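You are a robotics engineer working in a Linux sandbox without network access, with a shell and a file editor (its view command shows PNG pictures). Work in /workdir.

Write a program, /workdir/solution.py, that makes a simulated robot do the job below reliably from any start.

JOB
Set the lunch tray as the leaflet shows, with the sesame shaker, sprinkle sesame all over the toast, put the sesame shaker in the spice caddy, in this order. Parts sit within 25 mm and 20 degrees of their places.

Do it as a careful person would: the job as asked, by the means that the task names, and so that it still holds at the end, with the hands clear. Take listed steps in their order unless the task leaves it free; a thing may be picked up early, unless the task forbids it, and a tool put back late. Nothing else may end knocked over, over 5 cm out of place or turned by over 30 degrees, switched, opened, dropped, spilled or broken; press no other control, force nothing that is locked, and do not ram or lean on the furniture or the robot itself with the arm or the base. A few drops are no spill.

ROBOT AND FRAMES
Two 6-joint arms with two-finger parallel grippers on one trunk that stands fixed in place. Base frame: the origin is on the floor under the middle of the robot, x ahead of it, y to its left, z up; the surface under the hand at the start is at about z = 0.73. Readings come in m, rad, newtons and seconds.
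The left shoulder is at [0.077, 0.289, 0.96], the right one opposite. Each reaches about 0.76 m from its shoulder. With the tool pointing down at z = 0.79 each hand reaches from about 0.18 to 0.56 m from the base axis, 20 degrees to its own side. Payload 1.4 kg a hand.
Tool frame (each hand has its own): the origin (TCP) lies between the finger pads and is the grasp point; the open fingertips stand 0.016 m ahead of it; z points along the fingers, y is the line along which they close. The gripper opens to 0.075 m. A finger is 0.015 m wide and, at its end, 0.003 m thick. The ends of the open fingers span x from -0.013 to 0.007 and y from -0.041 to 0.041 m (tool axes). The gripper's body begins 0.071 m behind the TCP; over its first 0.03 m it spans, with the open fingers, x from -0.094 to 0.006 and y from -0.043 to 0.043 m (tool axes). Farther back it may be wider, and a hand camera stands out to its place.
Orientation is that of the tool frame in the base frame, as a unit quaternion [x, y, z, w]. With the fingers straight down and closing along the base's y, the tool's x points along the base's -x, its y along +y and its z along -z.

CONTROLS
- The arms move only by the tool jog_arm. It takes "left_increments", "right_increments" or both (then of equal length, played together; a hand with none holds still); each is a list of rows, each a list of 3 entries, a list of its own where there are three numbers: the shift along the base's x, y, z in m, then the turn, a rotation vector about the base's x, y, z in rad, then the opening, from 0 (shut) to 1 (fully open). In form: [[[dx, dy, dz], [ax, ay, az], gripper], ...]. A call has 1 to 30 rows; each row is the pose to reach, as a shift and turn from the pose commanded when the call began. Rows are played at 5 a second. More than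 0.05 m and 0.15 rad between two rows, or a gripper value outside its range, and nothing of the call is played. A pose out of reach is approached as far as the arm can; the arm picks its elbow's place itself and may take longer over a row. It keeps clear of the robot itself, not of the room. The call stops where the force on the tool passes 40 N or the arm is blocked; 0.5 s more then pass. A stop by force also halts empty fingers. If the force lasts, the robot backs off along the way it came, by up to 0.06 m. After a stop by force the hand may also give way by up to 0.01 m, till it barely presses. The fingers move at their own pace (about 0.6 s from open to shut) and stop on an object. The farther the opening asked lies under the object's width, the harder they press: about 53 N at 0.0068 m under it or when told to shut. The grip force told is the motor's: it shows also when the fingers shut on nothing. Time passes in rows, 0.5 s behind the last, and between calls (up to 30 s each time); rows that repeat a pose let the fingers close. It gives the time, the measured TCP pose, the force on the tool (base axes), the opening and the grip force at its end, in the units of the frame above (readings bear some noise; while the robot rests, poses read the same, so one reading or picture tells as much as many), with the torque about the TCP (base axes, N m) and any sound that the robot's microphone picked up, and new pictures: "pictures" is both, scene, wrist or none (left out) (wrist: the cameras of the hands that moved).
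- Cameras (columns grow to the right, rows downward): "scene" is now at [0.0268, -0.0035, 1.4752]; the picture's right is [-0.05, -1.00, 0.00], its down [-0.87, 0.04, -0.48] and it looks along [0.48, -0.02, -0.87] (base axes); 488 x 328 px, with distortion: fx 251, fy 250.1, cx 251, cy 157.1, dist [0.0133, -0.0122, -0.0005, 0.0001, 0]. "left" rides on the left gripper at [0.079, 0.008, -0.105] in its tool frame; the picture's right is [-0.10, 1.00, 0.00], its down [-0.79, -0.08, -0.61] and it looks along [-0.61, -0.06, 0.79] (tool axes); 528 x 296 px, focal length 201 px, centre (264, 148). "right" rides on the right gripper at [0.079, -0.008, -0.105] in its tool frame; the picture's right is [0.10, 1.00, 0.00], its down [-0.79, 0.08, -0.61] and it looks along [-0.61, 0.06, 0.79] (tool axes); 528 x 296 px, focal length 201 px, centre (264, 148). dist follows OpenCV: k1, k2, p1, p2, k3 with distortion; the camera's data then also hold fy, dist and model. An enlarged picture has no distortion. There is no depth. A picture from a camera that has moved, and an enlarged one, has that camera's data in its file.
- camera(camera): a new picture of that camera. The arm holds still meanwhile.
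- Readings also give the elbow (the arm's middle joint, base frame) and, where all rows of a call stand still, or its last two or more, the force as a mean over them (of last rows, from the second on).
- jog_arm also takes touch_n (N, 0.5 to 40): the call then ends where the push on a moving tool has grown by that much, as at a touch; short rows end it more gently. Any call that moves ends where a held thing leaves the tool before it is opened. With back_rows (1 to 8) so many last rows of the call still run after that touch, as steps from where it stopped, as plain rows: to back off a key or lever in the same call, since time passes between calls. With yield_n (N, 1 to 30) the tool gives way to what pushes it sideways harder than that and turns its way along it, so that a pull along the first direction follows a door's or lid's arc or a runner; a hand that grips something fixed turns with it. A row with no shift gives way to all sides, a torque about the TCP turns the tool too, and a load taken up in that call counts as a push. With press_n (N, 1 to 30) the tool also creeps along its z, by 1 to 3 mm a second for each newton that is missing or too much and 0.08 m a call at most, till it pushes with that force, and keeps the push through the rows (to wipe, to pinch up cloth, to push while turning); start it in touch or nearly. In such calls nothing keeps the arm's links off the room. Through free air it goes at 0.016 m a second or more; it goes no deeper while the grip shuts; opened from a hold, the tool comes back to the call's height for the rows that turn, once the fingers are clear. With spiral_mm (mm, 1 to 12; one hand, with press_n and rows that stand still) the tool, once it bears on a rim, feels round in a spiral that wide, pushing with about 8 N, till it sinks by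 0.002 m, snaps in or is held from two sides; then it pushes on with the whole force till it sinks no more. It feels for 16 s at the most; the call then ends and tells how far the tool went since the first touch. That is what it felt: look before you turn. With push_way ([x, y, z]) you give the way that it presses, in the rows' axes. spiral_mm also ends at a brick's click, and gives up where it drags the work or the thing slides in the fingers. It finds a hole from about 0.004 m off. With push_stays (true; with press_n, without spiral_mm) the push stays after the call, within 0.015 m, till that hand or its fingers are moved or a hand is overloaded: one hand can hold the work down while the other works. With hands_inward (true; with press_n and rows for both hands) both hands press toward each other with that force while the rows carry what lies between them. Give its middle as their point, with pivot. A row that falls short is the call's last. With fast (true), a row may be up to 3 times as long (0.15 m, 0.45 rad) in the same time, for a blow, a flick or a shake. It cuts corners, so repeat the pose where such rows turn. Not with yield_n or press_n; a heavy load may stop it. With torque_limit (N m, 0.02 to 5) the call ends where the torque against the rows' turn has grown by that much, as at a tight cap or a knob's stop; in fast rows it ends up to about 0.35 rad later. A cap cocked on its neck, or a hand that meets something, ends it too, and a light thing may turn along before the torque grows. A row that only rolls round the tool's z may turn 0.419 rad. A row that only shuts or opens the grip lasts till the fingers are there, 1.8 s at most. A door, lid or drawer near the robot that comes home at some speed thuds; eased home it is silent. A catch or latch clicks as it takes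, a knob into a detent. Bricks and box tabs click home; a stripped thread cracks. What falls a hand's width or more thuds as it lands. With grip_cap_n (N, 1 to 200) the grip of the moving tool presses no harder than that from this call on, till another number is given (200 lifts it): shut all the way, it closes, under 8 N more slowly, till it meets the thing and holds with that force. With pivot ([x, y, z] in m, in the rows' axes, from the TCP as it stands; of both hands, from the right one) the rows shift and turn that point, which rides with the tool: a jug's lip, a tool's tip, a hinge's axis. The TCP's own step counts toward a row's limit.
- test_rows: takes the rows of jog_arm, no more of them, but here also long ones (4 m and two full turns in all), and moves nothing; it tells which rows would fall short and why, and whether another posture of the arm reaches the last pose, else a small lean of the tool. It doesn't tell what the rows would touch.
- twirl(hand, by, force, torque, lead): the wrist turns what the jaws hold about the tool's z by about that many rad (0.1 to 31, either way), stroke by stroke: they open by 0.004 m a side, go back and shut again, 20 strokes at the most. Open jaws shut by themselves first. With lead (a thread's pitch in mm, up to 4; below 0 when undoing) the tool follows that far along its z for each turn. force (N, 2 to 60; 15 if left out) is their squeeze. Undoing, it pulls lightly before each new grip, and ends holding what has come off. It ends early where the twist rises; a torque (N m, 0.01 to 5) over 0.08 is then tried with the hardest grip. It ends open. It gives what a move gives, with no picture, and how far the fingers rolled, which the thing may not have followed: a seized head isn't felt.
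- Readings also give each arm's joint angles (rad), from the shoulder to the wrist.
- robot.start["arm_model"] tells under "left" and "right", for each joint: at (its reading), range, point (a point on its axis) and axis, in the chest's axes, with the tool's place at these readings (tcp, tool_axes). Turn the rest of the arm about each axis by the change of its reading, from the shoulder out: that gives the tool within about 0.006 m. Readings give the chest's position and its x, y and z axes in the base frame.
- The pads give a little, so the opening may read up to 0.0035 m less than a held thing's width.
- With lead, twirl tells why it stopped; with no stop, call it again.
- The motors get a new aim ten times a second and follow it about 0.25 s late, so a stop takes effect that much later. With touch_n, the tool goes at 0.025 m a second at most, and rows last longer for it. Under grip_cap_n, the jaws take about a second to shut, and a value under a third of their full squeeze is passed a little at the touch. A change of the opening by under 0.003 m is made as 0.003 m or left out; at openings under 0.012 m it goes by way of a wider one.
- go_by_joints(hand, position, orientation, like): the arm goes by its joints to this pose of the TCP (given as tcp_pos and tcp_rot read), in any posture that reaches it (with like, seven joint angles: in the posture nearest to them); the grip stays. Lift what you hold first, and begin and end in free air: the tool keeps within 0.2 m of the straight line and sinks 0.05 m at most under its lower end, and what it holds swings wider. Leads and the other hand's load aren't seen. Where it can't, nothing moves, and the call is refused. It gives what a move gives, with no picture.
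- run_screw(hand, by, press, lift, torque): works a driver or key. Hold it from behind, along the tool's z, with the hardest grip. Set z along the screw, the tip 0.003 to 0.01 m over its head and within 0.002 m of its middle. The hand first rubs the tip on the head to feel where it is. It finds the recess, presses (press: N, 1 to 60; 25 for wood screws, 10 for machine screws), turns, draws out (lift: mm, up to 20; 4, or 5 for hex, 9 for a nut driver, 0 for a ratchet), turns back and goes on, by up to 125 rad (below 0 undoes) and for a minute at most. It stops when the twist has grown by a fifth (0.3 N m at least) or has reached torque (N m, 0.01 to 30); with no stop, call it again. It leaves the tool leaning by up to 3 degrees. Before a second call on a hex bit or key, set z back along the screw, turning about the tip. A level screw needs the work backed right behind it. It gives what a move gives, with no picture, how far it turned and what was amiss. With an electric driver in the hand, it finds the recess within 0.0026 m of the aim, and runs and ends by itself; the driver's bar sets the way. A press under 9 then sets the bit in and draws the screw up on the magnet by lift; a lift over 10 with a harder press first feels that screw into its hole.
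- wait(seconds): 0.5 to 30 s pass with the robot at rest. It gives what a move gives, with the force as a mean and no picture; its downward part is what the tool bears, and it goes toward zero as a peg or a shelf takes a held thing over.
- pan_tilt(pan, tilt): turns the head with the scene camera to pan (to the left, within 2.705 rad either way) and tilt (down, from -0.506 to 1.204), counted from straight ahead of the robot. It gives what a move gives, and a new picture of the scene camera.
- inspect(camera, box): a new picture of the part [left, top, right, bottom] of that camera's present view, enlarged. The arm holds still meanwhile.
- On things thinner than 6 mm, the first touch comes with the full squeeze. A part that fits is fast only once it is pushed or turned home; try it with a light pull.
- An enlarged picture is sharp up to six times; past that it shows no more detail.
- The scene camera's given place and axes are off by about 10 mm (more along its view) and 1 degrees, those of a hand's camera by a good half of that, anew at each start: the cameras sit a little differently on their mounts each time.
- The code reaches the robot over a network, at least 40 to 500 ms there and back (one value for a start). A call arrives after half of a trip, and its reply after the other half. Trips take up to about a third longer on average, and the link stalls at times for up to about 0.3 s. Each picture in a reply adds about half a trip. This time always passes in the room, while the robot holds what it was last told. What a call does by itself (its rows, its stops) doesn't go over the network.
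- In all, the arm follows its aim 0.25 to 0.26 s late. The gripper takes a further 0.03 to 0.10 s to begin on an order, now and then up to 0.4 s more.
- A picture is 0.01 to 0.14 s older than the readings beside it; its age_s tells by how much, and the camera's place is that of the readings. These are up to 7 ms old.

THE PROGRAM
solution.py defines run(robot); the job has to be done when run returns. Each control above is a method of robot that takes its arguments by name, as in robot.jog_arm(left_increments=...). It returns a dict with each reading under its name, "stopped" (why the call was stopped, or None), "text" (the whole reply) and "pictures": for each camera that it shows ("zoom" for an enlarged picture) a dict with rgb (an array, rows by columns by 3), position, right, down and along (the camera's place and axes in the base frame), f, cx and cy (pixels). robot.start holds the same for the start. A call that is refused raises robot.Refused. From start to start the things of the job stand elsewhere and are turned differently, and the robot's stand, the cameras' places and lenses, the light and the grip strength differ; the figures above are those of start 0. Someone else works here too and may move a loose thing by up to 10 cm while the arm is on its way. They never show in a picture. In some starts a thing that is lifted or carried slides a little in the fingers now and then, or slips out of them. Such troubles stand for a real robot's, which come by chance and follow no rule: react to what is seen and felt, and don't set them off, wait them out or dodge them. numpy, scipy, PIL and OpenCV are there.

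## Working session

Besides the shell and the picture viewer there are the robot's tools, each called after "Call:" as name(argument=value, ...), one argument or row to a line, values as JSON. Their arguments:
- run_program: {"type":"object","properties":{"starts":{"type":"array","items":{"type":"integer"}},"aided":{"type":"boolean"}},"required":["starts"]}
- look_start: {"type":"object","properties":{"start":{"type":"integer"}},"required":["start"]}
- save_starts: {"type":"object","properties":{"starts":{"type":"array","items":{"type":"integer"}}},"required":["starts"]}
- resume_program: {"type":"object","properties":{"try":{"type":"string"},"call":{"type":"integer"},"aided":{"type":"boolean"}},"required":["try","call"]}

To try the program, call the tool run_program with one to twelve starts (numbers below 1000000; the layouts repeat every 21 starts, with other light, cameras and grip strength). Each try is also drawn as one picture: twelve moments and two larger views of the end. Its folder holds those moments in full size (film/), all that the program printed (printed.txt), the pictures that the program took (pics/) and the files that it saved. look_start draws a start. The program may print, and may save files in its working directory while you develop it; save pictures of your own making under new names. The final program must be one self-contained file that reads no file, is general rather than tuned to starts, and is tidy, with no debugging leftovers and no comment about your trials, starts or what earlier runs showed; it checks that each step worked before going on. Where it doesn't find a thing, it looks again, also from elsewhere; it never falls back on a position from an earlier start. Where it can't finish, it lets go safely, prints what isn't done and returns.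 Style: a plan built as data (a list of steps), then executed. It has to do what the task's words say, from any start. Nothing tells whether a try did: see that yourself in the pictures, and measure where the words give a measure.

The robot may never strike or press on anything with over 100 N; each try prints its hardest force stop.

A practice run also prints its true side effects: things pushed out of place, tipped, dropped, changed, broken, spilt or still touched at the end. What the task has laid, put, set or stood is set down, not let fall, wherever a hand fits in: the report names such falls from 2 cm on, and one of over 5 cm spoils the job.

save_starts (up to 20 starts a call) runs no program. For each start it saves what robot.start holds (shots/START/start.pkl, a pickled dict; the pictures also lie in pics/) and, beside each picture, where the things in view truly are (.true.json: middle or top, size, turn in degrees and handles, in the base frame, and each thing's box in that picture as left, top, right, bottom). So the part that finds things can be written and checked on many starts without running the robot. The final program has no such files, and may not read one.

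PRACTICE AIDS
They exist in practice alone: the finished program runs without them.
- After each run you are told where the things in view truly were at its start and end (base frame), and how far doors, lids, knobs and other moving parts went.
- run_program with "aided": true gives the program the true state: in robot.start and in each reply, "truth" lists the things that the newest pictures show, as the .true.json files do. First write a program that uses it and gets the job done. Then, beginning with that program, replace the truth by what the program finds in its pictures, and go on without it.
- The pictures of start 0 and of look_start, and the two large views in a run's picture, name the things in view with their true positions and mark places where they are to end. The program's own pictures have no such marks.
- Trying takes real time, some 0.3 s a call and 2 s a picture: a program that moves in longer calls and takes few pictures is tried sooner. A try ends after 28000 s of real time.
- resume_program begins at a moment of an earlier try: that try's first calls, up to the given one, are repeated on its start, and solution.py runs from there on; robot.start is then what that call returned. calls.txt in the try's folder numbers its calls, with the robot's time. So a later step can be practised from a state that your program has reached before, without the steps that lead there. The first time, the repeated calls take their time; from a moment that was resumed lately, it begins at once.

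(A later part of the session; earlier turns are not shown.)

View /tmp/a.png

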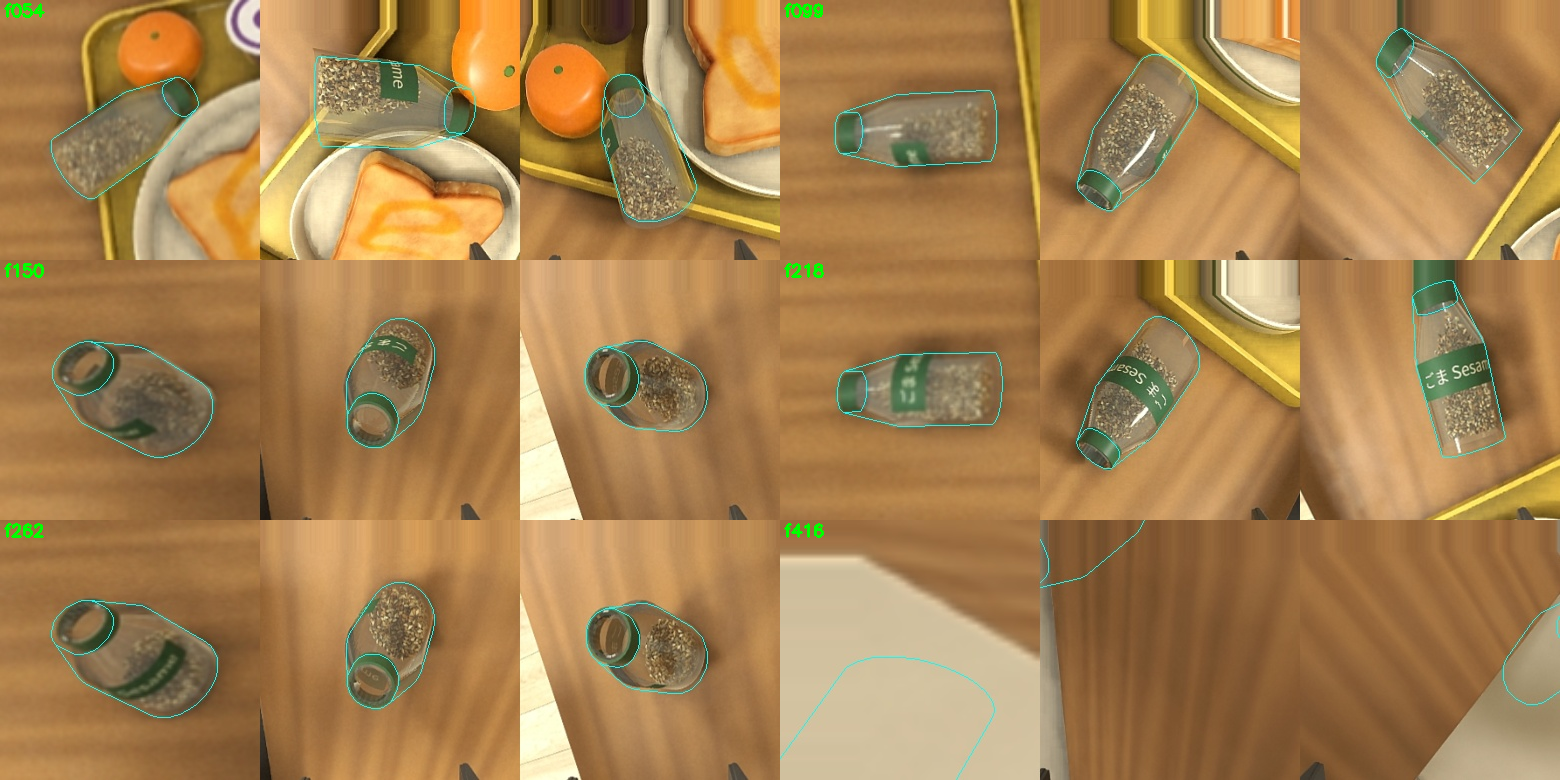

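```bash
cd /workdir; ls; wc -l src/*; cat tools/build.sh
```

```text
__pycache__
dev
pics
runs
shots
solution.py
src
src_v1
src_v2
src_v3
src_v4
start0
tools
  140 src/a_base.py
  216 src/b_things.py
  333 src/c_vision.py
   89 src/d_arm.py
  159 src/e_motion.py
  406 src/f_plan.py
  263 src/g_world.py
  438 src/h_job.py
 2044 total
#!/bin/bash
# usage: build.sh [extra dev file ...]  -> solution.py
cd /workdir; cat src/*.py "$@" > solution.py; python3 -m py_compile solution.py && wc -l solution.py
```

```bash
cd /workdir; cat src/a_base.py src/b_things.py
```

```text
"""Sets a school lunch tray as its leaflet shows, sprinkles sesame on the toast, stows the shaker."""
from itertools import chain as concatenated
from itertools import product
from operator import itemgetter
from typing import Callable, NamedTuple

import cv2
import numpy as np
from scipy.linalg import block_diag
from scipy.optimize import differential_evolution, least_squares
from scipy.spatial.transform import Rotation

# ---------------------------------------------------------------- geometry

TABLE = 0.73
TABLE_LOW, TABLE_HIGH = np.array([0.15, -0.74]), np.array([0.88, 0.62])
UP = np.array([0.0, 0.0, 1.0])
DOWN = np.diag([-1.0, 1.0, -1.0])
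SIDE = {"left": 1.0, "right": -1.0}


class Trouble(Exception):
    """Something isn't as expected; the step has to start again from a fresh look."""


class Slip(Trouble):
    """The thing that is named has left the fingers."""

    def __str__(self):
        return f"the {self.args[0]} slipped out of the fingers"


def turn(vector):
    return Rotation.from_rotvec(vector).as_matrix()


def rotvec(matrix):
    return Rotation.from_matrix(matrix).as_rotvec()


def about(axis, angle):
    """Rotation matrices about the x (0), y (1) or z (2) axis, for one angle or an array of them."""
    angle = np.asarray(angle, float)
    m = np.zeros(angle.shape + (3, 3))
    i, j = (axis + 1) % 3, (axis + 2) % 3
    m[..., axis, axis] = 1.0
    m[..., i, i] = m[..., j, j] = np.cos(angle)
    m[..., j, i] = np.sin(angle)
    m[..., i, j] = -np.sin(angle)
    return m


def frame(position=(0.0, 0.0, 0.0), rotation=np.eye(3)):
    """Homogeneous transforms, for one pose or arrays of them."""
    position, rotation = np.asarray(position, float), np.asarray(rotation, float)
    m = np.zeros(np.broadcast_shapes(position.shape[:-1], rotation.shape[:-2]) + (4, 4))
    m[..., :3, :3], m[..., :3, 3], m[..., 3, 3] = rotation, position, 1.0
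    return m


def inverse(pose):
    back = np.swapaxes(pose[..., :3, :3], -1, -2)
    return frame(-(back @ pose[..., :3, 3:])[..., 0], back)


def apply(pose, points):
    return np.asarray(points) @ np.swapaxes(pose[..., :3, :3], -1, -2) + (
        pose[..., None, :3, 3] if pose.ndim > 2 else pose[:3, 3])


def shifted(pose, vector):
    return frame(pose[..., :3, 3] + vector, pose[..., :3, :3])


def nudged(pose, twist):
    """The pose shifted by twist[:3] and turned about its own origin by twist[3:] (base axes)."""
    return frame(pose[:3, 3] + twist[:3], turn(twist[3:]) @ pose[:3, :3])


def gap(start, end):
    """The twist that nudges start onto end."""
    return np.r_[end[:3, 3] - start[:3, 3], rotvec(end[:3, :3] @ start[:3, :3].T)]


def yaw_of(pose):
    return np.arctan2(pose[1, 0], pose[0, 0])


def tilt_of(pose):
    return np.arccos(np.clip(pose[..., 2, 2], -1, 1))


def upright(pose):
    """The pose turned the shortest way till its z is vertical."""
    axis = np.cross(pose[:3, 2], UP)
    return nudged(pose, np.r_[0, 0, 0, axis * tilt_of(pose) / max(np.linalg.norm(axis), 1e-9)])


def looseness(shift, rise, tilt, spin, lever=(0.0, 0.0, 0.0)):
    """The covariance of a pose that may shift, and turn about a point at that lever from its origin."""
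    carry = np.eye(6)
    carry[:3, 3:] = np.cross(np.eye(3), lever)
    return carry @ np.diag(np.maximum([shift, shift, rise, tilt, tilt, spin], 1e-5) ** 2) @ carry.T


def wrap(angle, period=2 * np.pi):
    return (angle + period / 2) % period - period / 2


def unit(vector):
    return vector / np.linalg.norm(vector, axis=-1, keepdims=True)


def ramp(value, low, high):
    return np.clip((value - low) / (high - low), 0.0, 1.0)


def circle(radius, z, count=72, x=0.0):
    a = np.arange(count) * 2 * np.pi / count
    return np.c_[x + radius * np.cos(a), radius * np.sin(a), np.full(count, z)]


def lathe(*profile):
    return np.vstack([circle(radius, z) for radius, z in profile])


def oblong(half_x, half_y, corner, z, x=0.0):
    """Points round a rectangle with rounded corners."""
    a = np.linspace(0, np.pi / 2, 7)
    arc = np.c_[half_x - corner + corner * np.cos(a), half_y - corner + corner * np.sin(a)]
    t = np.linspace(0, 1, 6, endpoint=False)
    quarter = np.vstack([arc, np.c_[t * (half_x - corner), np.full(6, half_y)],
                         np.c_[np.full(6, half_x), t * (half_y - corner)]])
    flat = np.vstack([quarter * sign for sign in ((1, 1), (-1, 1), (-1, -1), (1, -1))])
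    return np.c_[flat[:, 0] + x, flat[:, 1], np.full(len(flat), z)]


def grid(xs, ys, zs):
    return np.stack(np.meshgrid(xs, ys, zs), -1).reshape(-1, 3).astype(float)


# ---------------------------------------------------------------- the things

TRAY_FLOOR = 0.004
CADDY_FLOOR = 0.005
HANDLE_X = -0.020
MILK_TOP = 0.072
HOLE_RADIUS = 0.00375
STRAW_RADIUS = 0.0028
SEAT = 0.003


class Shape:
    """What a thing looks like, in its own frame (origin under its middle).

    outlines: (colour, points) whose convex hull is seen as an edge of that colour.
    probes:   (colour, weight, points at one height) that tell it from everything else.
    period:   the turn after which it looks the same; None for round things.
    """

    def __init__(self, outlines, probes, period=None, needs=0.5, hides=True):
        self.outlines, self.probes, self.period, self.needs, self.hides = outlines, probes, period, needs, hides
        self.points = np.vstack([points for _, points in outlines])


def disc(radius, z):
    return lathe(*[(r, z) for r in np.linspace(0.2, 1, 5) * radius])


def line(x0, x1, y, z):
    return grid(np.linspace(x0, x1, 40), np.atleast_1d(y), [z])


BOTTLE = lathe((0.021, 0.0), (0.021, 0.053), (0.0118, 0.078), (0.0118, 0.086))
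COLLAR = lathe((0.0118, 0.078), (0.0118, 0.086))

SHAPES = {
    "tray": Shape(
        [("yellow", np.vstack([oblong(0.180, 0.140, 0.028, 0.016), oblong(0.178, 0.138, 0.026, 0.0)]))],
        [("yellow", 1.0, oblong(0.174, 0.134, 0.02, 0.016)), ("yellow", -1.0, oblong(0.190, 0.150, 0.03, 0.016))],
        np.pi, needs=0.4, hides=False),
    "leaflet": Shape(
        [("pale", np.vstack([grid([-0.21, 0.21], [0.0], [0.0]), grid([-0.21, 0.21], [0.12], [0.265])]))],
        [("pale", 0.5, line(-0.2, 0.2, 0.008, 0.0)), ("pale", -0.5, line(-0.2, 0.2, -0.008, 0.0)),
         ("pale", 0.5, grid([-0.203, 0.203], [0.02], [0.044])), ("pale", -0.5, grid([-0.218, 0.218], [0.02], [0.044]))],
        2 * np.pi),
    "plate": Shape(
        [("pale", lathe((0.094, 0.020), (0.0933, 0.017)))],
        [("pale", 1.0, circle(0.090, 0.020)), ("pale", -1.0, circle(0.104, 0.012))], needs=0.45),
    "toast": Shape(
        [("crumb", oblong(0.061, 0.056, 0.012, 0.020))],
        [("pale", -1.0, oblong(0.056, 0.051, 0.008, 0.020)), ("pale", 1.0, oblong(0.067, 0.062, 0.040, 0.018))],
        np.pi, needs=0.3, hides=False),
    "bowl": Shape(
        [("pale", lathe((0.056, 0.057), (0.049, 0.020), (0.032, 0.0)))],
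        [("pale", 0.5, circle(0.054, 0.057)), ("red", 0.5, disc(0.036, 0.042)), ("pale", -0.5, circle(0.066, 0.05))]),
    "salad": Shape(
        [("pale", lathe((0.044, 0.035), (0.0345, 0.005)))],
        [("pale", 1.0, circle(0.041, 0.035)), ("pale", -0.8, circle(0.053, 0.03)), ("red", -1.0, disc(0.03, 0.035)),
         ("blue", -3.0, disc(0.035, 0.035))]),
    "milk": Shape(
        [("carton", np.vstack([oblong(0.027, 0.027, 0.001, z) for z in (0.0, 0.072)])), ("blue", circle(0.008, 0.072))],
        [("blue", 0.6, circle(0.006, 0.072)), ("blue", -2.0, lathe((0.012, 0.072), (0.018, 0.072))),
         ("pale", 0.2, circle(0.014, 0.072)), ("pale", 0.3, oblong(0.024, 0.024, 0.001, 0.072)),
         ("pale", -0.3, oblong(0.031, 0.031, 0.001, 0.072))],
        np.pi / 2),
    "mandarin": Shape(
        [("orange", lathe((0.012, 0.039), (0.0205, 0.0353), (0.0246, 0.0295), (0.027, 0.020), (0.0246, 0.0105),
                          (0.0205, 0.0047), (0.012, 0.0)))],
        [("orange", 1.0, lathe((0.015, 0.022), (0.021, 0.022))), ("orange", -1.0, circle(0.036, 0.022))]),
    "jelly": Shape(
        [("cup", lathe((0.026, 0.0335), (0.018, 0.0))), ("purple", circle(0.0085, 0.0335))],
        [("purple", 0.4, disc(0.006, 0.034)), ("pale", 0.3, circle(0.013, 0.034)), ("purple", -0.3, circle(0.013, 0.034)),
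         ("purple", 0.3, circle(0.0195, 0.034))]),
    "spoon": Shape(
        [("green", np.vstack([oblong(0.0545, 0.006, 0.004, z, HANDLE_X) for z in (0.001, 0.007)])),
         ("pale", circle(0.016, 0.007) * [1.25, 1, 1] + [0.0555, 0, 0])],
        [("green", 0.7, line(-0.07, 0.03, 0.0, 0.005)), ("green", -0.7, line(-0.07, 0.03, [-0.014, 0.014], 0.005)),
         ("pale", 0.3, disc(0.012, 0.005) + [0.056, 0, 0])],
        2 * np.pi, hides=False),
    "straw": Shape(
        [("red", lathe((STRAW_RADIUS, 0.0), (STRAW_RADIUS, 0.125)))],
        [probe for z in (0.036, 0.046, 0.07, 0.09, 0.112, 0.121)
         for probe in (("red", 1 / 6, circle(0.0005, z)), ("red", -1 / 6, circle(0.011, z)))]
        + [("red", -0.2, circle(0.0005, z)) for z in (0.012, 0.022, 0.132, 0.14)],
        needs=0.4),
    "shaker": Shape(
        [("collar", COLLAR)],
        [("moss", 1.0, circle(0.0108, 0.082)), ("moss", -1.2, circle(0.019, 0.084)), ("moss", -0.7, circle(0.003, 0.085))],
        needs=0.35, hides=False),
    "caddy": Shape(
        [("dark", np.vstack([oblong(0.049, 0.039, 0.008, z) for z in (0.0, 0.020)]))],
        [("dark", 0.5, oblong(0.044, 0.034, 0.006, 0.012)), ("dark", 0.5, oblong(0.025, 0.018, 0.006, 0.012)),
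         ("dark", -1.0, oblong(0.062, 0.052, 0.012, 0.012))],
        np.pi, needs=0.4),
}


class Solid(NamedTuple):
    """An upright prism with rounded corners, in its thing's frame; with a wall, only its rim."""
    half_x: float
    half_y: float
    corner: float
    top: float
    wall: float = 0.0
    x: float = 0.0
    y: float = 0.0


def cylinder(radius, top):
    return [Solid(radius, radius, radius, top)]


SOLIDS = {
    "tray": [Solid(0.180, 0.140, 0.028, TRAY_FLOOR), Solid(0.180, 0.140, 0.028, 0.016, wall=0.007)],
    "leaflet": [Solid(0.215, 0.1, 0.0, 0.09 * (k + 1), y=0.095 + 0.02 * k) for k in range(3)],
    "plate": cylinder(0.094, 0.020),
    "toast": [Solid(0.063, 0.060, 0.012, 0.022)],
    "bowl": cylinder(0.056, 0.057),
    "salad": cylinder(0.044, 0.036),
    "milk": [Solid(0.027, 0.027, 0.001, 0.072)],
    "mandarin": cylinder(0.027, 0.040),
    "jelly": cylinder(0.026, 0.034),
    "spoon": [Solid(0.0755, 0.007, 0.004, 0.008), Solid(0.020, 0.016, 0.016, 0.008, x=0.0555)],
    "rest": [Solid(0.006, 0.016, 0.0, 0.005, x=x) for x in (-0.040, 0.025)],
    "straw": cylinder(0.007, 0.125),
    "holder": cylinder(0.028, 0.030),
    "shaker": cylinder(0.021, 0.086),
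    "caddy": [Solid(0.050, 0.040, 0.008, CADDY_FLOOR), Solid(0.050, 0.040, 0.008, 0.022, wall=0.006)],
    "robot": [Solid(0.16, 0.44, 0.0, 0.13)],
}


HULLS = {
    "straw": grid([0.0], [0.0], [0.0, 0.03, 0.06]),
    "shaker": np.vstack([circle(0.021, 0.0, 8), circle(0.021, 0.058, 8), circle(0.012, 0.086, 4)]),
}


class Hold(NamedTuple):
    """How a thing is gripped: at one of some points of its own frame, with the fingers closing along its y."""
    points: list
    depth: float            # how far the fingertips reach past that point
    width: float
    opening: float
    force: float
    spins: int              # the turns about its axis that leave it the same
    flare: float = 0.0      # how far the gripped wall leans outward
    leans: tuple = (0.0,)   # how far the fingers may lean against the gripped faces
    askew: tuple = ((0, 0, 0),)  # turns by which the open fingers may miss the faces; shutting, they turn the thing
    speed: float = 0.03     # metres per row while it is carried
    sag: float = 0.08       # how far it may have tipped in the fingers since it was last seen
    frail: bool = False     # whether the first touch of a shutting grip would crush it


HOLDS = {
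    "tray": Hold([(x, 0.1375, 0.016) for x in np.array([0, -1, 1, -2, 2, -3, 3]) * 0.015], 0.008, 0.004, 0.018, 200, 2,
                 flare=0.12),
    "plate": Hold([(0, 0.0925, 0.020)], 0.012, 0.003, 0.020, 200, 36, flare=0.3, speed=0.02),
    "bowl": Hold([(0, 0.0545, 0.057)], 0.013, 0.003, 0.020, 200, 24, flare=0.19, speed=0.016),
    "salad": Hold([(0, 0.0425, 0.035)], 0.012, 0.003, 0.016, 200, 24, flare=0.3, speed=0.02,
                  askew=((0, 0, 0), (-0.45, 0, 0), (-0.6, 0, 0), (-0.75, 0, 0))),
    "milk": Hold([(0, 0, 0.050)], 0.014, 0.054, 0.075, 8, 4, askew=((0, 0, 0), (0, 0, 0.22), (0, 0, -0.22))),
    "mandarin": Hold([(0, 0, 0.021)], 0.011, 0.054, 0.072, 6, 24),
    "jelly": Hold([(0, 0, 0.032)], 0.013, 0.052, 0.070, 6, 24),
    "spoon": Hold([(x, 0, 0.004) for x in (-0.005, -0.018, -0.060)], 0.004, 0.012, 0.026, 25, 1,
                  leans=tuple(np.linspace(-0.72, 0.72, 13))),
    "straw": Hold([(0, 0, 0.108), (0, 0, 0.094)], 0.012, 0.006, 0.026, 200, 24, frail=True),
    "shaker": Hold([(0, 0, 0.052)], 0.014, 0.042, 0.066, 25, 24, sag=0.01),
}


class Fall(NamedTuple):
    """A tall thing that may topple. Lying, it is handled as a thing of its own, whose x runs to the top."""
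    radius: float
    length: float
    looks: list  # (colour, what a pixel counts without and with it, points whose convex hull shows it)
    grips: list  # where it may be taken, from its foot

    @property
    def lying(self):
        return frame([-self.length / 2, 0, self.radius], about(1, np.pi / 2))


FALLS = {
    "shaker": Fall(0.021, 0.086, [("glass", (-0.7, 1.0), BOTTLE), ("moss", (-0.2, 1.5), COLLAR)], [0.050, 0.038, 0.026, 0.014]),
}


def fallen(name):
    return "fallen " + name


def describe_fallen(name, fall):
    half, radius, hold = fall.length / 2, fall.radius, HOLDS[name]
    SHAPES[fallen(name)] = Shape([(colour, apply(fall.lying, points)) for colour, _, points in fall.looks], [],
                                 2 * np.pi, hides=False)
    SOLIDS[fallen(name)] = [Solid(half, radius, radius / 3, 2 * radius)]
    HOLDS[fallen(name)] = hold._replace(
        points=[(x - half, 0, radius * height) for x in fall.grips for height in (1.0, 1.3)],
        opening=hold.width + 0.014, spins=1, leans=(0.0, 0.3, -0.3), sag=0.05)


for item in FALLS.items():
    describe_fallen(*item)


def riders(name, poses):
    """What lies on the named thing or sticks in it."""
    return [rider for rider, carrier in (("toast", "plate"), ("straw", "milk")) if carrier == name
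            and rider in poses and name in poses and np.linalg.norm((poses[rider] - poses[name])[:2, 3]) < 0.028]


def without(poses, name):
    """All things but one and its riders."""
    return {other: pose for other, pose in poses.items() if other not in (name, *riders(name, poses))}
```

```bash
cd /workdir; cat src/c_vision.py src/d_arm.py
```

```text
# ---------------------------------------------------------------- pictures

TRAY_HUE = np.array([1.0, 0.81, 0.29])
MAP_CELL = 0.005


class View:
    """A picture with its pinhole camera; the camera's frame has x right, y down and z along."""

    def __init__(self, picture, gains=(1.0, 1.0, 1.0), pose=None):
        self.rgb = np.minimum(picture["rgb"] * np.float32(gains), 255)
        self.given = frame(picture["position"], Rotation.from_matrix(
            np.c_[picture["right"], picture["down"], picture["along"]]).as_matrix())
        self.pose = self.given if pose is None else pose
        self.f, self.centre = picture["f"], np.array([picture["cx"], picture["cy"]]) - 0.5
        self.size = np.array(self.rgb.shape[1::-1])
        self.blocked = np.zeros(self.rgb.shape[:2], np.float32)
        self.layers = {}

    def local(self, points):
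        return (np.asarray(points) - self.pose[:3, 3]) @ self.pose[:3, :3]

    def project(self, points):
        p = self.local(points)
        return self.f * p[..., :2] / np.maximum(p[..., 2:], 1e-3) + self.centre

    def rays(self, pixels):
        p = (np.asarray(pixels, float) - self.centre) / self.f
        return unit(np.concatenate([p, np.ones_like(p[..., :1])], -1) @ self.pose[:3, :3].T)

    def on_level(self, pixels, z):
        rays = self.rays(pixels)
        return self.pose[:3, 3] + rays * ((z - self.pose[2, 3]) / rays[..., 2:])

    def mask(self, points, margin=0):
        """Where the convex hull of the points lies in the picture."""
        mask = np.zeros(self.rgb.shape[:2], np.uint8)
        points = points[self.local(points)[:, 2] > 0.01]
        if len(points) > 2:
            hull = cv2.convexHull(np.round(self.project(points)).astype(np.int32))
            cv2.fillConvexPoly(mask, hull, 1)
            if margin:
                cv2.polylines(mask, [hull], True, 1, 2 * margin)
        return mask.astype(np.float32)

    def block(self, points, margin=3):
        self.blocked = np.maximum(self.blocked, self.mask(points, margin))

    def layer(self, colour):
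        """How much each pixel is of that colour, from 0 to 1."""
        if not self.layers:
            r, g, b = np.moveaxis(cv2.GaussianBlur(self.rgb, (0, 0), 0.6) + 3.0, -1, 0)
            gr, br = g / r, b / r
            wood = (abs(gr - 0.70) < 0.05) & (abs(br - 0.42) < 0.08)
            level = np.median(r[wood]) if wood.mean() > 0.02 else 150.0
            near = [cv2.blur(x.astype(np.float32), (int(self.f / 4), int(self.f / 4))) for x in (wood * r, wood)]
            shade = r * (near[1] + 0.02) / (near[0] + 0.02 * level)
            m = self.layers
            m["blue"] = ramp(br, 0.85, 1.1) * ramp(b / g, 1.06, 1.22) * ramp(b, 30, 50)
            m["purple"] = ramp(b / g, 1.12, 1.35) * ramp(gr, 0.95, 0.82) * ramp(br, 0.7, 0.9)
            m["green"] = ramp(gr, 0.92, 1.2) * ramp(g / b, 1.1, 1.25)
            m["pale"] = ramp(br, 0.53, 0.72) * ramp(r / level, 0.4, 0.55) * ramp(gr, 0.72, 0.8) * (1 - m["green"])
            m["yellow"] = ramp(gr - br, 0.37, 0.47) * ramp(gr, 0.70, 0.75) * ramp(gr, 1.1, 1.02)
            glare = ramp(r, 225, 250)
            m["orange"] = ramp(gr - 0.1 * glare, 0.63, 0.56) * ramp(br - 0.1 * glare, 0.32, 0.22) * ramp(gr - br, 0.17, 0.25)
            m["red"] = ramp(gr, 0.56, 0.42) * ramp(gr - br, 0.27, 0.19) * ramp(br, 0.7, 0.55)
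            m["rosy"] = ramp(gr, 0.78, 0.62)
            m["dark"] = ramp(shade, 0.85, 0.65) * ramp(gr, 0.88, 0.8) * ramp(gr, 0.45, 0.52) * ramp(br, 0.2, 0.27)
            m["moss"] = ramp(gr, 0.8, 1.05) * ramp(g / b, 1.1, 1.25) * ramp(r / level, 0.85, 0.6)
            m["collar"] = np.maximum(m["green"], ramp(np.maximum(r, g) / level, 0.25, 0.15))
            m["glass"] = ramp(br + 1.2 * gr, 1.44, 1.64) * ramp(r, 250, 220)
            m["crumb"] = 1 - m["pale"]
            m["carton"] = np.minimum(m["pale"] + m["blue"], 1)
            m["cup"] = np.minimum(m["pale"] + m["purple"], 1)
        return self.layers[colour]

    def plan_view(self, image, z, corner, shape, cell):
        """The image as it would lie on the level z: rows along the base's y, columns along its x."""
        k = np.array([[self.f, 0, self.centre[0]], [0, self.f, self.centre[1]], [0, 0, 1]])
        plane = np.c_[[cell, 0, 0], [0, cell, 0], np.r_[corner, z] - self.pose[:3, 3]]
        return cv2.warpPerspective(image, k @ self.pose[:3, :3].T @ plane, tuple(shape),
                                   flags=cv2.INTER_LINEAR | cv2.WARP_INVERSE_MAP)


def sample(image, pixels, outside=0.0):
    pixels = np.asarray(pixels, np.float32)
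    flat = pixels.reshape(-1, pixels.shape[-2], 2)
    values = cv2.remap(image, flat, None, cv2.INTER_LINEAR, borderValue=outside)
    return values.reshape(pixels.shape[:-1] + image.shape[2:])


def stitch(tiles):
    """One picture from enlarged parts of one camera's view."""
    f = tiles[0]["f"]
    spans = np.array([np.array([-t["cx"], -t["cy"], t["rgb"].shape[1] - t["cx"], t["rgb"].shape[0] - t["cy"]])
                      * f / t["f"] for t in tiles])
    low = spans[:, :2].min(0)
    size = (spans[:, 2:].max(0) - low).astype(int)
    rgb = np.zeros((size[1], size[0], 3), np.uint8)
    for t in tiles:
        k = f / t["f"]
        move = np.array([[k, 0, k * (0.5 - t["cx"]) - low[0] - 0.5], [0, k, k * (0.5 - t["cy"]) - low[1] - 0.5]])
        cv2.warpAffine(t["rgb"], move, tuple(size), rgb, cv2.INTER_LINEAR, cv2.BORDER_TRANSPARENT)
    return dict(tiles[0], rgb=rgb, f=f, cx=-low[0], cy=-low[1])


def white_balance(picture):
    """Gains that give the tray its usual hue."""
    rgb = picture["rgb"].reshape(-1, 3).astype(float) + 1
    hue = rgb / rgb[:, :1]
    tray = (hue[:, 1] - hue[:, 2] > 0.44) & (abs(hue[:, 1] - 0.81) < 0.1) & (rgb[:, 0] > 100) & (rgb[:, 0] < 250)
    return TRAY_HUE / np.median(hue[tray], 0) if tray.sum() > 500 else np.ones(3)


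def table_top(view):
    """A map of as much of the table as a view shows: rows along the base's y, columns along its x."""
    bare = np.uint8((view.layer("glass") < 0.05) & (view.blocked == 0))
    bare = cv2.morphologyEx(bare, cv2.MORPH_OPEN, np.ones((int(view.f / 20),) * 2))
    edges, _ = cv2.findContours(bare, cv2.RETR_EXTERNAL, cv2.CHAIN_APPROX_SIMPLE)
    top = cv2.fillPoly(np.zeros_like(view.blocked), [max(edges, key=cv2.contourArea)], 1)
    return view.plan_view(top, TABLE, TABLE_LOW, ((TABLE_HIGH - TABLE_LOW) / MAP_CELL).astype(int), MAP_CELL)


def on_table(top, points):
    return sample(top, (points[..., :2] - TABLE_LOW) / MAP_CELL) > 0.5


def specks(plan):
    """Where a picture of the toast shows small spots that are darker or bluer than what is round them."""
    smooth = cv2.GaussianBlur(plan, (0, 0), 0.8)
    ground = cv2.medianBlur(np.clip(smooth, 0, 255).astype(np.uint8), 13).astype(np.float32)
    contrast = np.maximum(ground[..., 0] - smooth[..., 0], smooth[..., 2] - ground[..., 2]) / (ground[..., 0] + 10)
    return np.argwhere((contrast > 0.1) & (contrast == cv2.dilate(contrast, np.ones((3, 3)))))[:, ::-1]


def sticks_out(view, milk):
    """Whether a straw is seen to stand in the milk's hole."""
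    leans = np.linspace(-0.2, 0.2, 17)
    ways = grid(leans, leans, [1.0])[:, None] * np.linspace(0.008, 0.045, 12)[:, None]
    return sample(view.layer("rosy"), view.project(apply(milk, ways + MILK_TOP * UP))).mean(1).max() > 0.55


def detect(view, name, low, high, z, yaws=None):
    """How well the best upright pose of a thing with its middle between two corners matches, and that pose."""
    shape = SHAPES[name]
    radius = max(np.linalg.norm(points[:, :2], axis=1).max() for _, _, points in shape.probes)
    cell = 0.005 if radius > 0.15 else 0.0025
    reach = int(radius / cell) + 2
    corner = np.asarray(low) - reach * cell
    size = ((np.asarray(high) - low) / cell).astype(int) + 2 * reach + 1
    free = 1 - view.blocked
    plans = [[view.plan_view(image, z + points[0, 2], corner, size, cell) for image in (view.layer(colour) * free, free)]
             for colour, _, points in shape.probes]
    if yaws is None:
        yaws = [0.0] if shape.period is None else np.arange(0, shape.period, 2.0 / reach)
    best = (-np.inf, None)
    for yaw in yaws:
        total = 0.0
        for (plan, shown), (_, weight, points) in zip(plans, shape.probes):
            cells = np.round(points @ about(2, yaw).T / cell).astype(int) + reach
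            kernel = np.zeros((2 * reach + 1,) * 2, np.float32)
            np.add.at(kernel, (cells[:, 1], cells[:, 0]), 1 / len(points))
            match, share = (cv2.matchTemplate(image, kernel, cv2.TM_CCORR) for image in (plan, shown))
            total = total + weight * match / np.maximum(0.8 * share + 0.2, 0.6 if weight > 0 else 0.0)
        _, score, _, at = cv2.minMaxLoc(total)
        if score > best[0]:
            best = (score, frame(np.r_[low + np.array(at) * cell, z], about(2, yaw)))
    return best


def outline(view, points, spacing=5.0, most=70):
    """Points on the seen edge of a convex body, with their outward directions in the picture."""
    points = points[view.local(points)[:, 2] > 0.02]
    if len(points) < 3:
        return np.zeros((0, 3)), np.zeros((0, 2))
    pixels = view.project(points)
    ring = cv2.convexHull(pixels.astype(np.float32), returnPoints=False).ravel()
    ahead = np.roll(ring, -1)
    steps = pixels[ahead] - pixels[ring]
    lengths = np.linalg.norm(steps, axis=1) + 1e-9
    ends = np.cumsum(lengths)
    along = np.linspace(0, ends[-1], int(np.clip(ends[-1] / spacing, 16, 1500)), endpoint=False)
    k = np.searchsorted(ends, along, "right")
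    share = 1 - (ends[k] - along) / lengths[k]
    found = points[ring[k]] + share[:, None] * (points[ahead[k]] - points[ring[k]])
    normals = steps[k] @ [[0, -1], [1, 0]] / lengths[k, None]
    pixels = view.project(found)
    inside = np.flatnonzero(np.all((pixels > 4) & (pixels < view.size - 5), 1))
    inside = inside[::len(inside) // most + 1]
    return found[inside], normals[inside]


def visible_edges(view, poses, names):
    """(name, colour, points, normals) of each outline, without what the robot or a nearer thing hides."""
    edges, hidden = [], view.blocked
    order = sorted(poses, key=lambda n: np.inf if n == "tray" else np.linalg.norm(
        apply(poses[n], SHAPES[n].points).mean(0) - view.pose[:3, 3]))
    for name in order:
        for colour, points in SHAPES[name].outlines if name in names else []:
            found, normals = outline(view, apply(poses[name], points))
            if len(found):
                free = sample(hidden, view.project(found)) < 0.5
                if free.sum() > 3:
                    edges.append((name, colour, found[free], normals[free]))
        if SHAPES[name].hides:
            hidden = np.maximum(hidden, view.mask(apply(poses[name], SHAPES[name].points), 2))
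    return edges


def find_edges(view, colour, points, normals, reach):
    """How far out along each normal the colour ends (pixels), and how clearly."""
    steps = np.arange(-reach - 3, reach + 3.1, 0.5)
    pixels = view.project(points)
    profile = sample(view.layer(colour), pixels[:, None] + steps[:, None] * normals[:, None])
    drop = (profile[:, 1:-11] + profile[:, 3:-9] - profile[:, 9:-3] - profile[:, 11:-1]) / 2
    k = np.argmax(drop * np.exp(-0.5 * (steps[6:-6] / reach) ** 2), 1)
    offset, clarity = steps[6:-6][k], drop[np.arange(len(k)), k]
    fine = np.arange(-3, 3.1, 0.5)
    rgb = sample(view.rgb, pixels[:, None] + (offset[:, None] + fine)[..., None] * normals[:, None])
    change = rgb[:, -3:].mean(1) - rgb[:, :3].mean(1)
    slope = np.maximum(np.einsum("nkc,nc->nk", np.diff(rgb, axis=1), change), 0) ** 2
    offset = offset + slope @ (fine[1:] - 0.25) / (slope.sum(1) + 1e-9)
    return offset, clarity * (sample(view.blocked, pixels + offset[:, None] * normals, 1.0) < 0.5)


def align(view, poses, span):
    """Turns the view's camera by up to span (rad) so that the known things lie on their edges."""
    edges = visible_edges(view, poses, [n for n in poses if n != "leaflet"])
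    steps = np.linspace(-span, span, 2 * int(span / 0.012) + 1)
    turns = grid(steps, steps, steps[::3] - steps[::3].mean())
    matrices, score = turn(turns), -2.0 * np.sum((turns / span) ** 2, 1)
    for _, colour, points, normals in edges:
        p = view.local(points[::2]) @ matrices
        pixels = view.f * p[..., :2] / np.maximum(p[..., 2:], 1e-3) + view.centre
        layer = cv2.GaussianBlur(view.layer(colour), (0, 0), 1.5)
        seen = sample(view.blocked, pixels, 1.0) < 0.5
        score += (seen * (sample(layer, pixels - 3 * normals[::2]) - sample(layer, pixels + 3 * normals[::2]))).sum(1)
    view.pose = view.pose @ frame(rotation=matrices[np.argmax(score)])


def fit(view, poses, spreads, camera=None, reaches=(8, 5, 3, 2, 2)):
    """Moves the things, and the camera if it has a prior, till the outlines lie on the picture's edges.

    spreads gives, for each thing to use, how far its pose may be off (the covariance of a twist);
    camera is (expected pose, 6 x 6 covariance). Returns the new poses, the share of each outline that
    was found and the number of its points in view, and the information that the picture gave on the camera.
    """
    poses, first, names = dict(poses), dict(poses), list(spreads)
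    column = {name: 6 + 6 * k for k, name in enumerate(names)}
    size = 6 + 6 * len(names)
    prior = block_diag(np.zeros((6, 6)), *[np.linalg.inv(spreads[name]) for name in names])
    expected, trust = (view.pose, np.eye(6) * 1e14) if camera is None else (camera[0], np.linalg.inv(camera[1]))
    for reach in reaches:
        blocks, seen = [], {name: np.zeros(2) for name in names}
        for name, colour, points, normals in visible_edges(view, poses, names):
            offset, clarity = find_edges(view, colour, points, normals, reach)
            seen[name] += np.sum((clarity > 0.25) & (abs(offset) < 1.5)), len(points)
            p = view.local(points)
            pull = view.f / p[:, 2:] * np.c_[normals, -np.sum(normals * p[:, :2], 1) / p[:, 2]] @ view.pose[:3, :3].T
            rows = np.zeros((len(points), size))
            rows[:, :6] = -np.c_[pull, np.cross(points - view.pose[:3, 3], pull)]
            rows[:, column[name]:column[name] + 6] = np.c_[pull, np.cross(points - poses[name][:3, 3], pull)]
            blocks.append((rows, offset, ramp(clarity, 0.15, 0.45)))
        back = prior @ np.concatenate([np.zeros(6)] + [gap(poses[n], first[n]) for n in names])
        step = np.zeros(size)
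        for scale in (reach, reach / 2, reach / 3, reach / 4):
            normal, right = prior.copy(), back.copy()
            for rows, offset, weight in blocks:
                weight = weight / (1 + ((offset - rows @ step) / max(scale, 0.7)) ** 2) ** 2
                mean, share = weight @ rows, 1 / (weight.sum() + 10.0)  # blur widens a whole outline alike
                normal += rows.T @ (rows * weight[:, None]) - share * np.outer(mean, mean)
                right += rows.T @ (offset * weight) - share * mean * (weight @ offset)
            shown = normal[:6, :6] - normal[:6, 6:] @ np.linalg.solve(normal[6:, 6:], normal[6:, :6])
            normal[:6, :6] += trust
            right[:6] += trust @ gap(view.pose, expected)
            step = np.linalg.solve(normal, right)
        view.pose = nudged(view.pose, step[:6])
        for name in names:
            poses[name] = nudged(poses[name], step[column[name]:column[name] + 6])
    return poses, {name: (hits / max(count, 1), count) for name, (hits, count) in seen.items()}, shown



# ---------------------------------------------------------------- things that have fallen

def evidence(view, name, poses, top):
    """For each of a thing's looks, how much each pixel tells for it or against it; known things tell nothing."""
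    def masks(names, margin):
        return [view.mask(apply(poses[other], SHAPES[other].points), margin) for other in names if other in poses]

    beyond = ~on_table(top, view.on_level(np.indices(view.size).T, TABLE))
    margin = int(view.f / 250) + 1
    known = np.max([view.blocked, beyond, *masks(set(SHAPES) - {"tray", "caddy", "plate", "toast"}, margin)], 0)
    china = np.clip(sum(masks(["plate"], margin)) - sum(masks(["toast"], 0)), 0, 1)
    return [np.interp(view.layer(colour), (0, 1), weights) * (1 - known) * (1 - china * (colour == "glass"))
            for colour, weights, _ in FALLS[name].looks]


def likely_points(view, name, poses, top):
    """The points of the table where a view shows most of a thing's colour, and little of it round about."""
    size = view.f * FALLS[name].length / np.linalg.norm(view.pose[:3, 3] - view.on_level(view.centre, TABLE))
    shown = np.maximum(evidence(view, name, poses, top), 0).sum(0)
    blobs = cv2.GaussianBlur(shown, (0, 0), size / 4) - cv2.GaussianBlur(shown, (0, 0), size / 2)
    peaks = np.argwhere(blobs == cv2.dilate(blobs, np.ones((int(size), int(size)))))
    return view.on_level(peaks[np.argsort(-blobs[tuple(peaks.T)])[:3], ::-1], TABLE + FALLS[name].radius)


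def best_pose(views, name, point, poses, top):
    """How well a thing near a point matches some views, about 1 at best, and in which pose, lying or not."""
    fall = FALLS[name]
    sights = [(view, image * (np.linalg.norm(point - view.pose[:3, 3]) / view.f) ** 2, points[::4])
              for view in views for image, (_, _, points) in zip(evidence(view, name, poses, top), fall.looks)]

    def pose_of(x):
        rotation = about(2, x[3]) @ about(1, x[4])
        height = TABLE + x[2] + fall.radius * np.sin(x[4]) + fall.length / 2 * abs(np.cos(x[4]))
        return frame(np.r_[point[:2] + x[:2], height] - rotation[:, 2] * fall.length / 2, rotation)

    def misfit(x):
        pose, area = pose_of(x), 0.0
        for view, image, points in sights:
            hull = cv2.convexHull(np.round(view.project(apply(pose, points))).astype(np.int32))
            (u0, v0), (u1, v1) = np.clip([hull.min((0, 1)), hull.max((0, 1)) + 1], 0, view.size)
            if u1 > u0 and v1 > v0:
                mask = cv2.fillConvexPoly(np.zeros((v1 - v0, u1 - u0), np.float32), hull - [u0, v0], 1)
                area += np.sum(image[v0:v1, u0:u1] * mask)
        return x[2] - area / (2 * fall.radius * fall.length * len(views))

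    bounds = [(-0.05, 0.05), (-0.05, 0.05), (0.0, 0.04), (-4.0, 4.0), (0.0, 2.2)]
    result = differential_evolution(misfit, bounds, strategy="rand1bin", maxiter=150, popsize=12, tol=0.005,
                                    mutation=(0.3, 0.8), recombination=0.9, seed=0, polish=False)
    return -result.fun, pose_of(result.x)

# ---------------------------------------------------------------- the robot's build

OPENING = 0.075
WRIST_TO_TCP = np.array([0.044, 0.0, 0.1665])
UPPER_ARM, FOREARM, FOREARM_BEND, WRIST_LINK = 0.264, 0.25224, 0.2402, 0.074
JOINT_LOW = np.array([-2.583, -1.536, 0.035, -1.536, 0.035, -2.059])
JOINT_HIGH = np.array([3.019, 2.059, 3.054, 1.536, 3.107, 2.059])
FINGERTIP = np.array([0.005, 0.0017, 0.016])
# A finger's sections: z, x from, x to, thickness.
FINGER = np.array([[0.016, -0.008, 0.006, 0.003], [-0.004, -0.020, 0.007, 0.007], [-0.056, -0.094, 0.009, 0.026],
                   [-0.075, -0.094, 0.009, 0.029]])


def shoulder(hand):
    return np.array([0.06, 0.3 * SIDE[hand], 0.96])


def chain(hand, joints):
    """The tool's pose, and a point on each joint's axis with that axis, for any array of joint angles."""
    s, q = SIDE[hand], np.moveaxis(np.asarray(joints, float), -1, 0)
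    links = (([0, 0, 0], 2, -s, q[0]), ([0.02, 0, 0], 1, 1, q[1]), ([0, 0, UPPER_ARM], 1, 1, q[2]),
             ([-0.06, 0, 0.245], 1, 1, q[3]), ([0, 0, WRIST_LINK], 0, -s, q[4] - np.pi / 2), ([0, 0, 0], 2, -s, q[5]))
    pose, points, axes = frame(shoulder(hand)), [], []
    for offset, axis, sign, angle in links:
        pose = pose @ frame(offset, about(axis, sign * angle))
        points.append(pose[..., :3, 3])
        axes.append(sign * pose[..., :3, axis])
    return pose @ frame(WRIST_TO_TCP), np.stack(points, -2), np.stack(axes, -2)


def joints_for(hand, tool):
    """Joint angles for tool poses, and the room (rad) that is left to the nearest limit; below 0 is out of reach."""
    s, rotation = SIDE[hand], tool[..., :3, :3]
    wrist = tool[..., :3, 3] - rotation @ WRIST_TO_TCP - shoulder(hand)
    azimuth = np.arctan2(wrist[..., 1], wrist[..., 0])
    local = about(2, -azimuth) @ rotation
    pitch = np.arctan2(local[..., 0, 2], local[..., 2, 2]) % (2 * np.pi)
    out = np.hypot(wrist[..., 0], wrist[..., 1]) - 0.02 - WRIST_LINK * np.sin(pitch)
    up = wrist[..., 2] - WRIST_LINK * np.cos(pitch)
    stretch = (out ** 2 + up ** 2 - UPPER_ARM ** 2 - FOREARM ** 2) / (2 * UPPER_ARM * FOREARM)
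    bend = np.arccos(np.clip(stretch, -1, 1))
    lift = np.arctan2(out, up) - np.arctan2(FOREARM * np.sin(bend), UPPER_ARM + FOREARM * np.cos(bend))
    joints = np.stack([-s * azimuth, lift, bend + FOREARM_BEND, pitch - lift - bend - FOREARM_BEND,
                       np.pi / 2 + s * np.arcsin(np.clip(local[..., 1, 2], -1, 1)),
                       -s * np.arctan2(local[..., 1, 0], local[..., 1, 1])], -1)
    room = np.minimum(joints - JOINT_LOW, JOINT_HIGH - joints).min(-1)
    return joints, np.minimum(room, 1.5 * (0.97 - stretch))


def finger_corners(width, side):
    return np.array([[x, side * (width / 2 + y), z] for z, x0, x1, thick in FINGER for x in (x0, x1) for y in (0, thick)])


BODY_CORNERS = grid([-0.094, 0.009], [-0.045, 0.045], [-0.071, -0.105])


def fingertips_in(view):
    """The pixels of the two open fingers' tips, seen against the tray."""
    warmth = cv2.GaussianBlur(view.rgb[..., 0] - view.rgb[..., 2], (0, 0), 0.8)
    fingers = cv2.morphologyEx((warmth < 0.33 * np.median(warmth)).astype(np.uint8), cv2.MORPH_OPEN, np.ones((2, 2)))
    _, parts = cv2.connectedComponents(fingers)
    tips = []
    for half in np.array_split(np.arange(view.size[0]), 2):
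        foot = parts[-3, half]
        if not foot.any():
            return None
        v, u = np.nonzero(parts == np.bincount(foot[foot > 0]).argmax())
        top = v <= v.min() + 2
        tips.append([u[top].mean(), v.min() + 2.5 - top.sum() / (v == v.min() + 2).sum()])
    return np.array(tips)


def fit_mount(view, tool, width):
    """The camera's true pose on the hand, from where it sees the fingertips; None if they aren't seen."""
    pixels = fingertips_in(view)
    if pixels is None:
        return None
    given = inverse(tool) @ view.given
    tips = np.array([(FINGERTIP + [0, width / 2, 0]) * [1, side, 1] for side in (-1, 1)])
    spread = np.array([0.008, 0.008, 0.008, 0.01, 0.01, 0.01])

    def misfit(twist):
        view.pose = nudged(given, twist)
        return np.r_[(view.project(tips) - pixels).ravel() / 0.7, twist / spread]

    result = least_squares(misfit, np.zeros(6), x_scale=spread)
    return nudged(given, result.x) if result.cost < 40 else None
```

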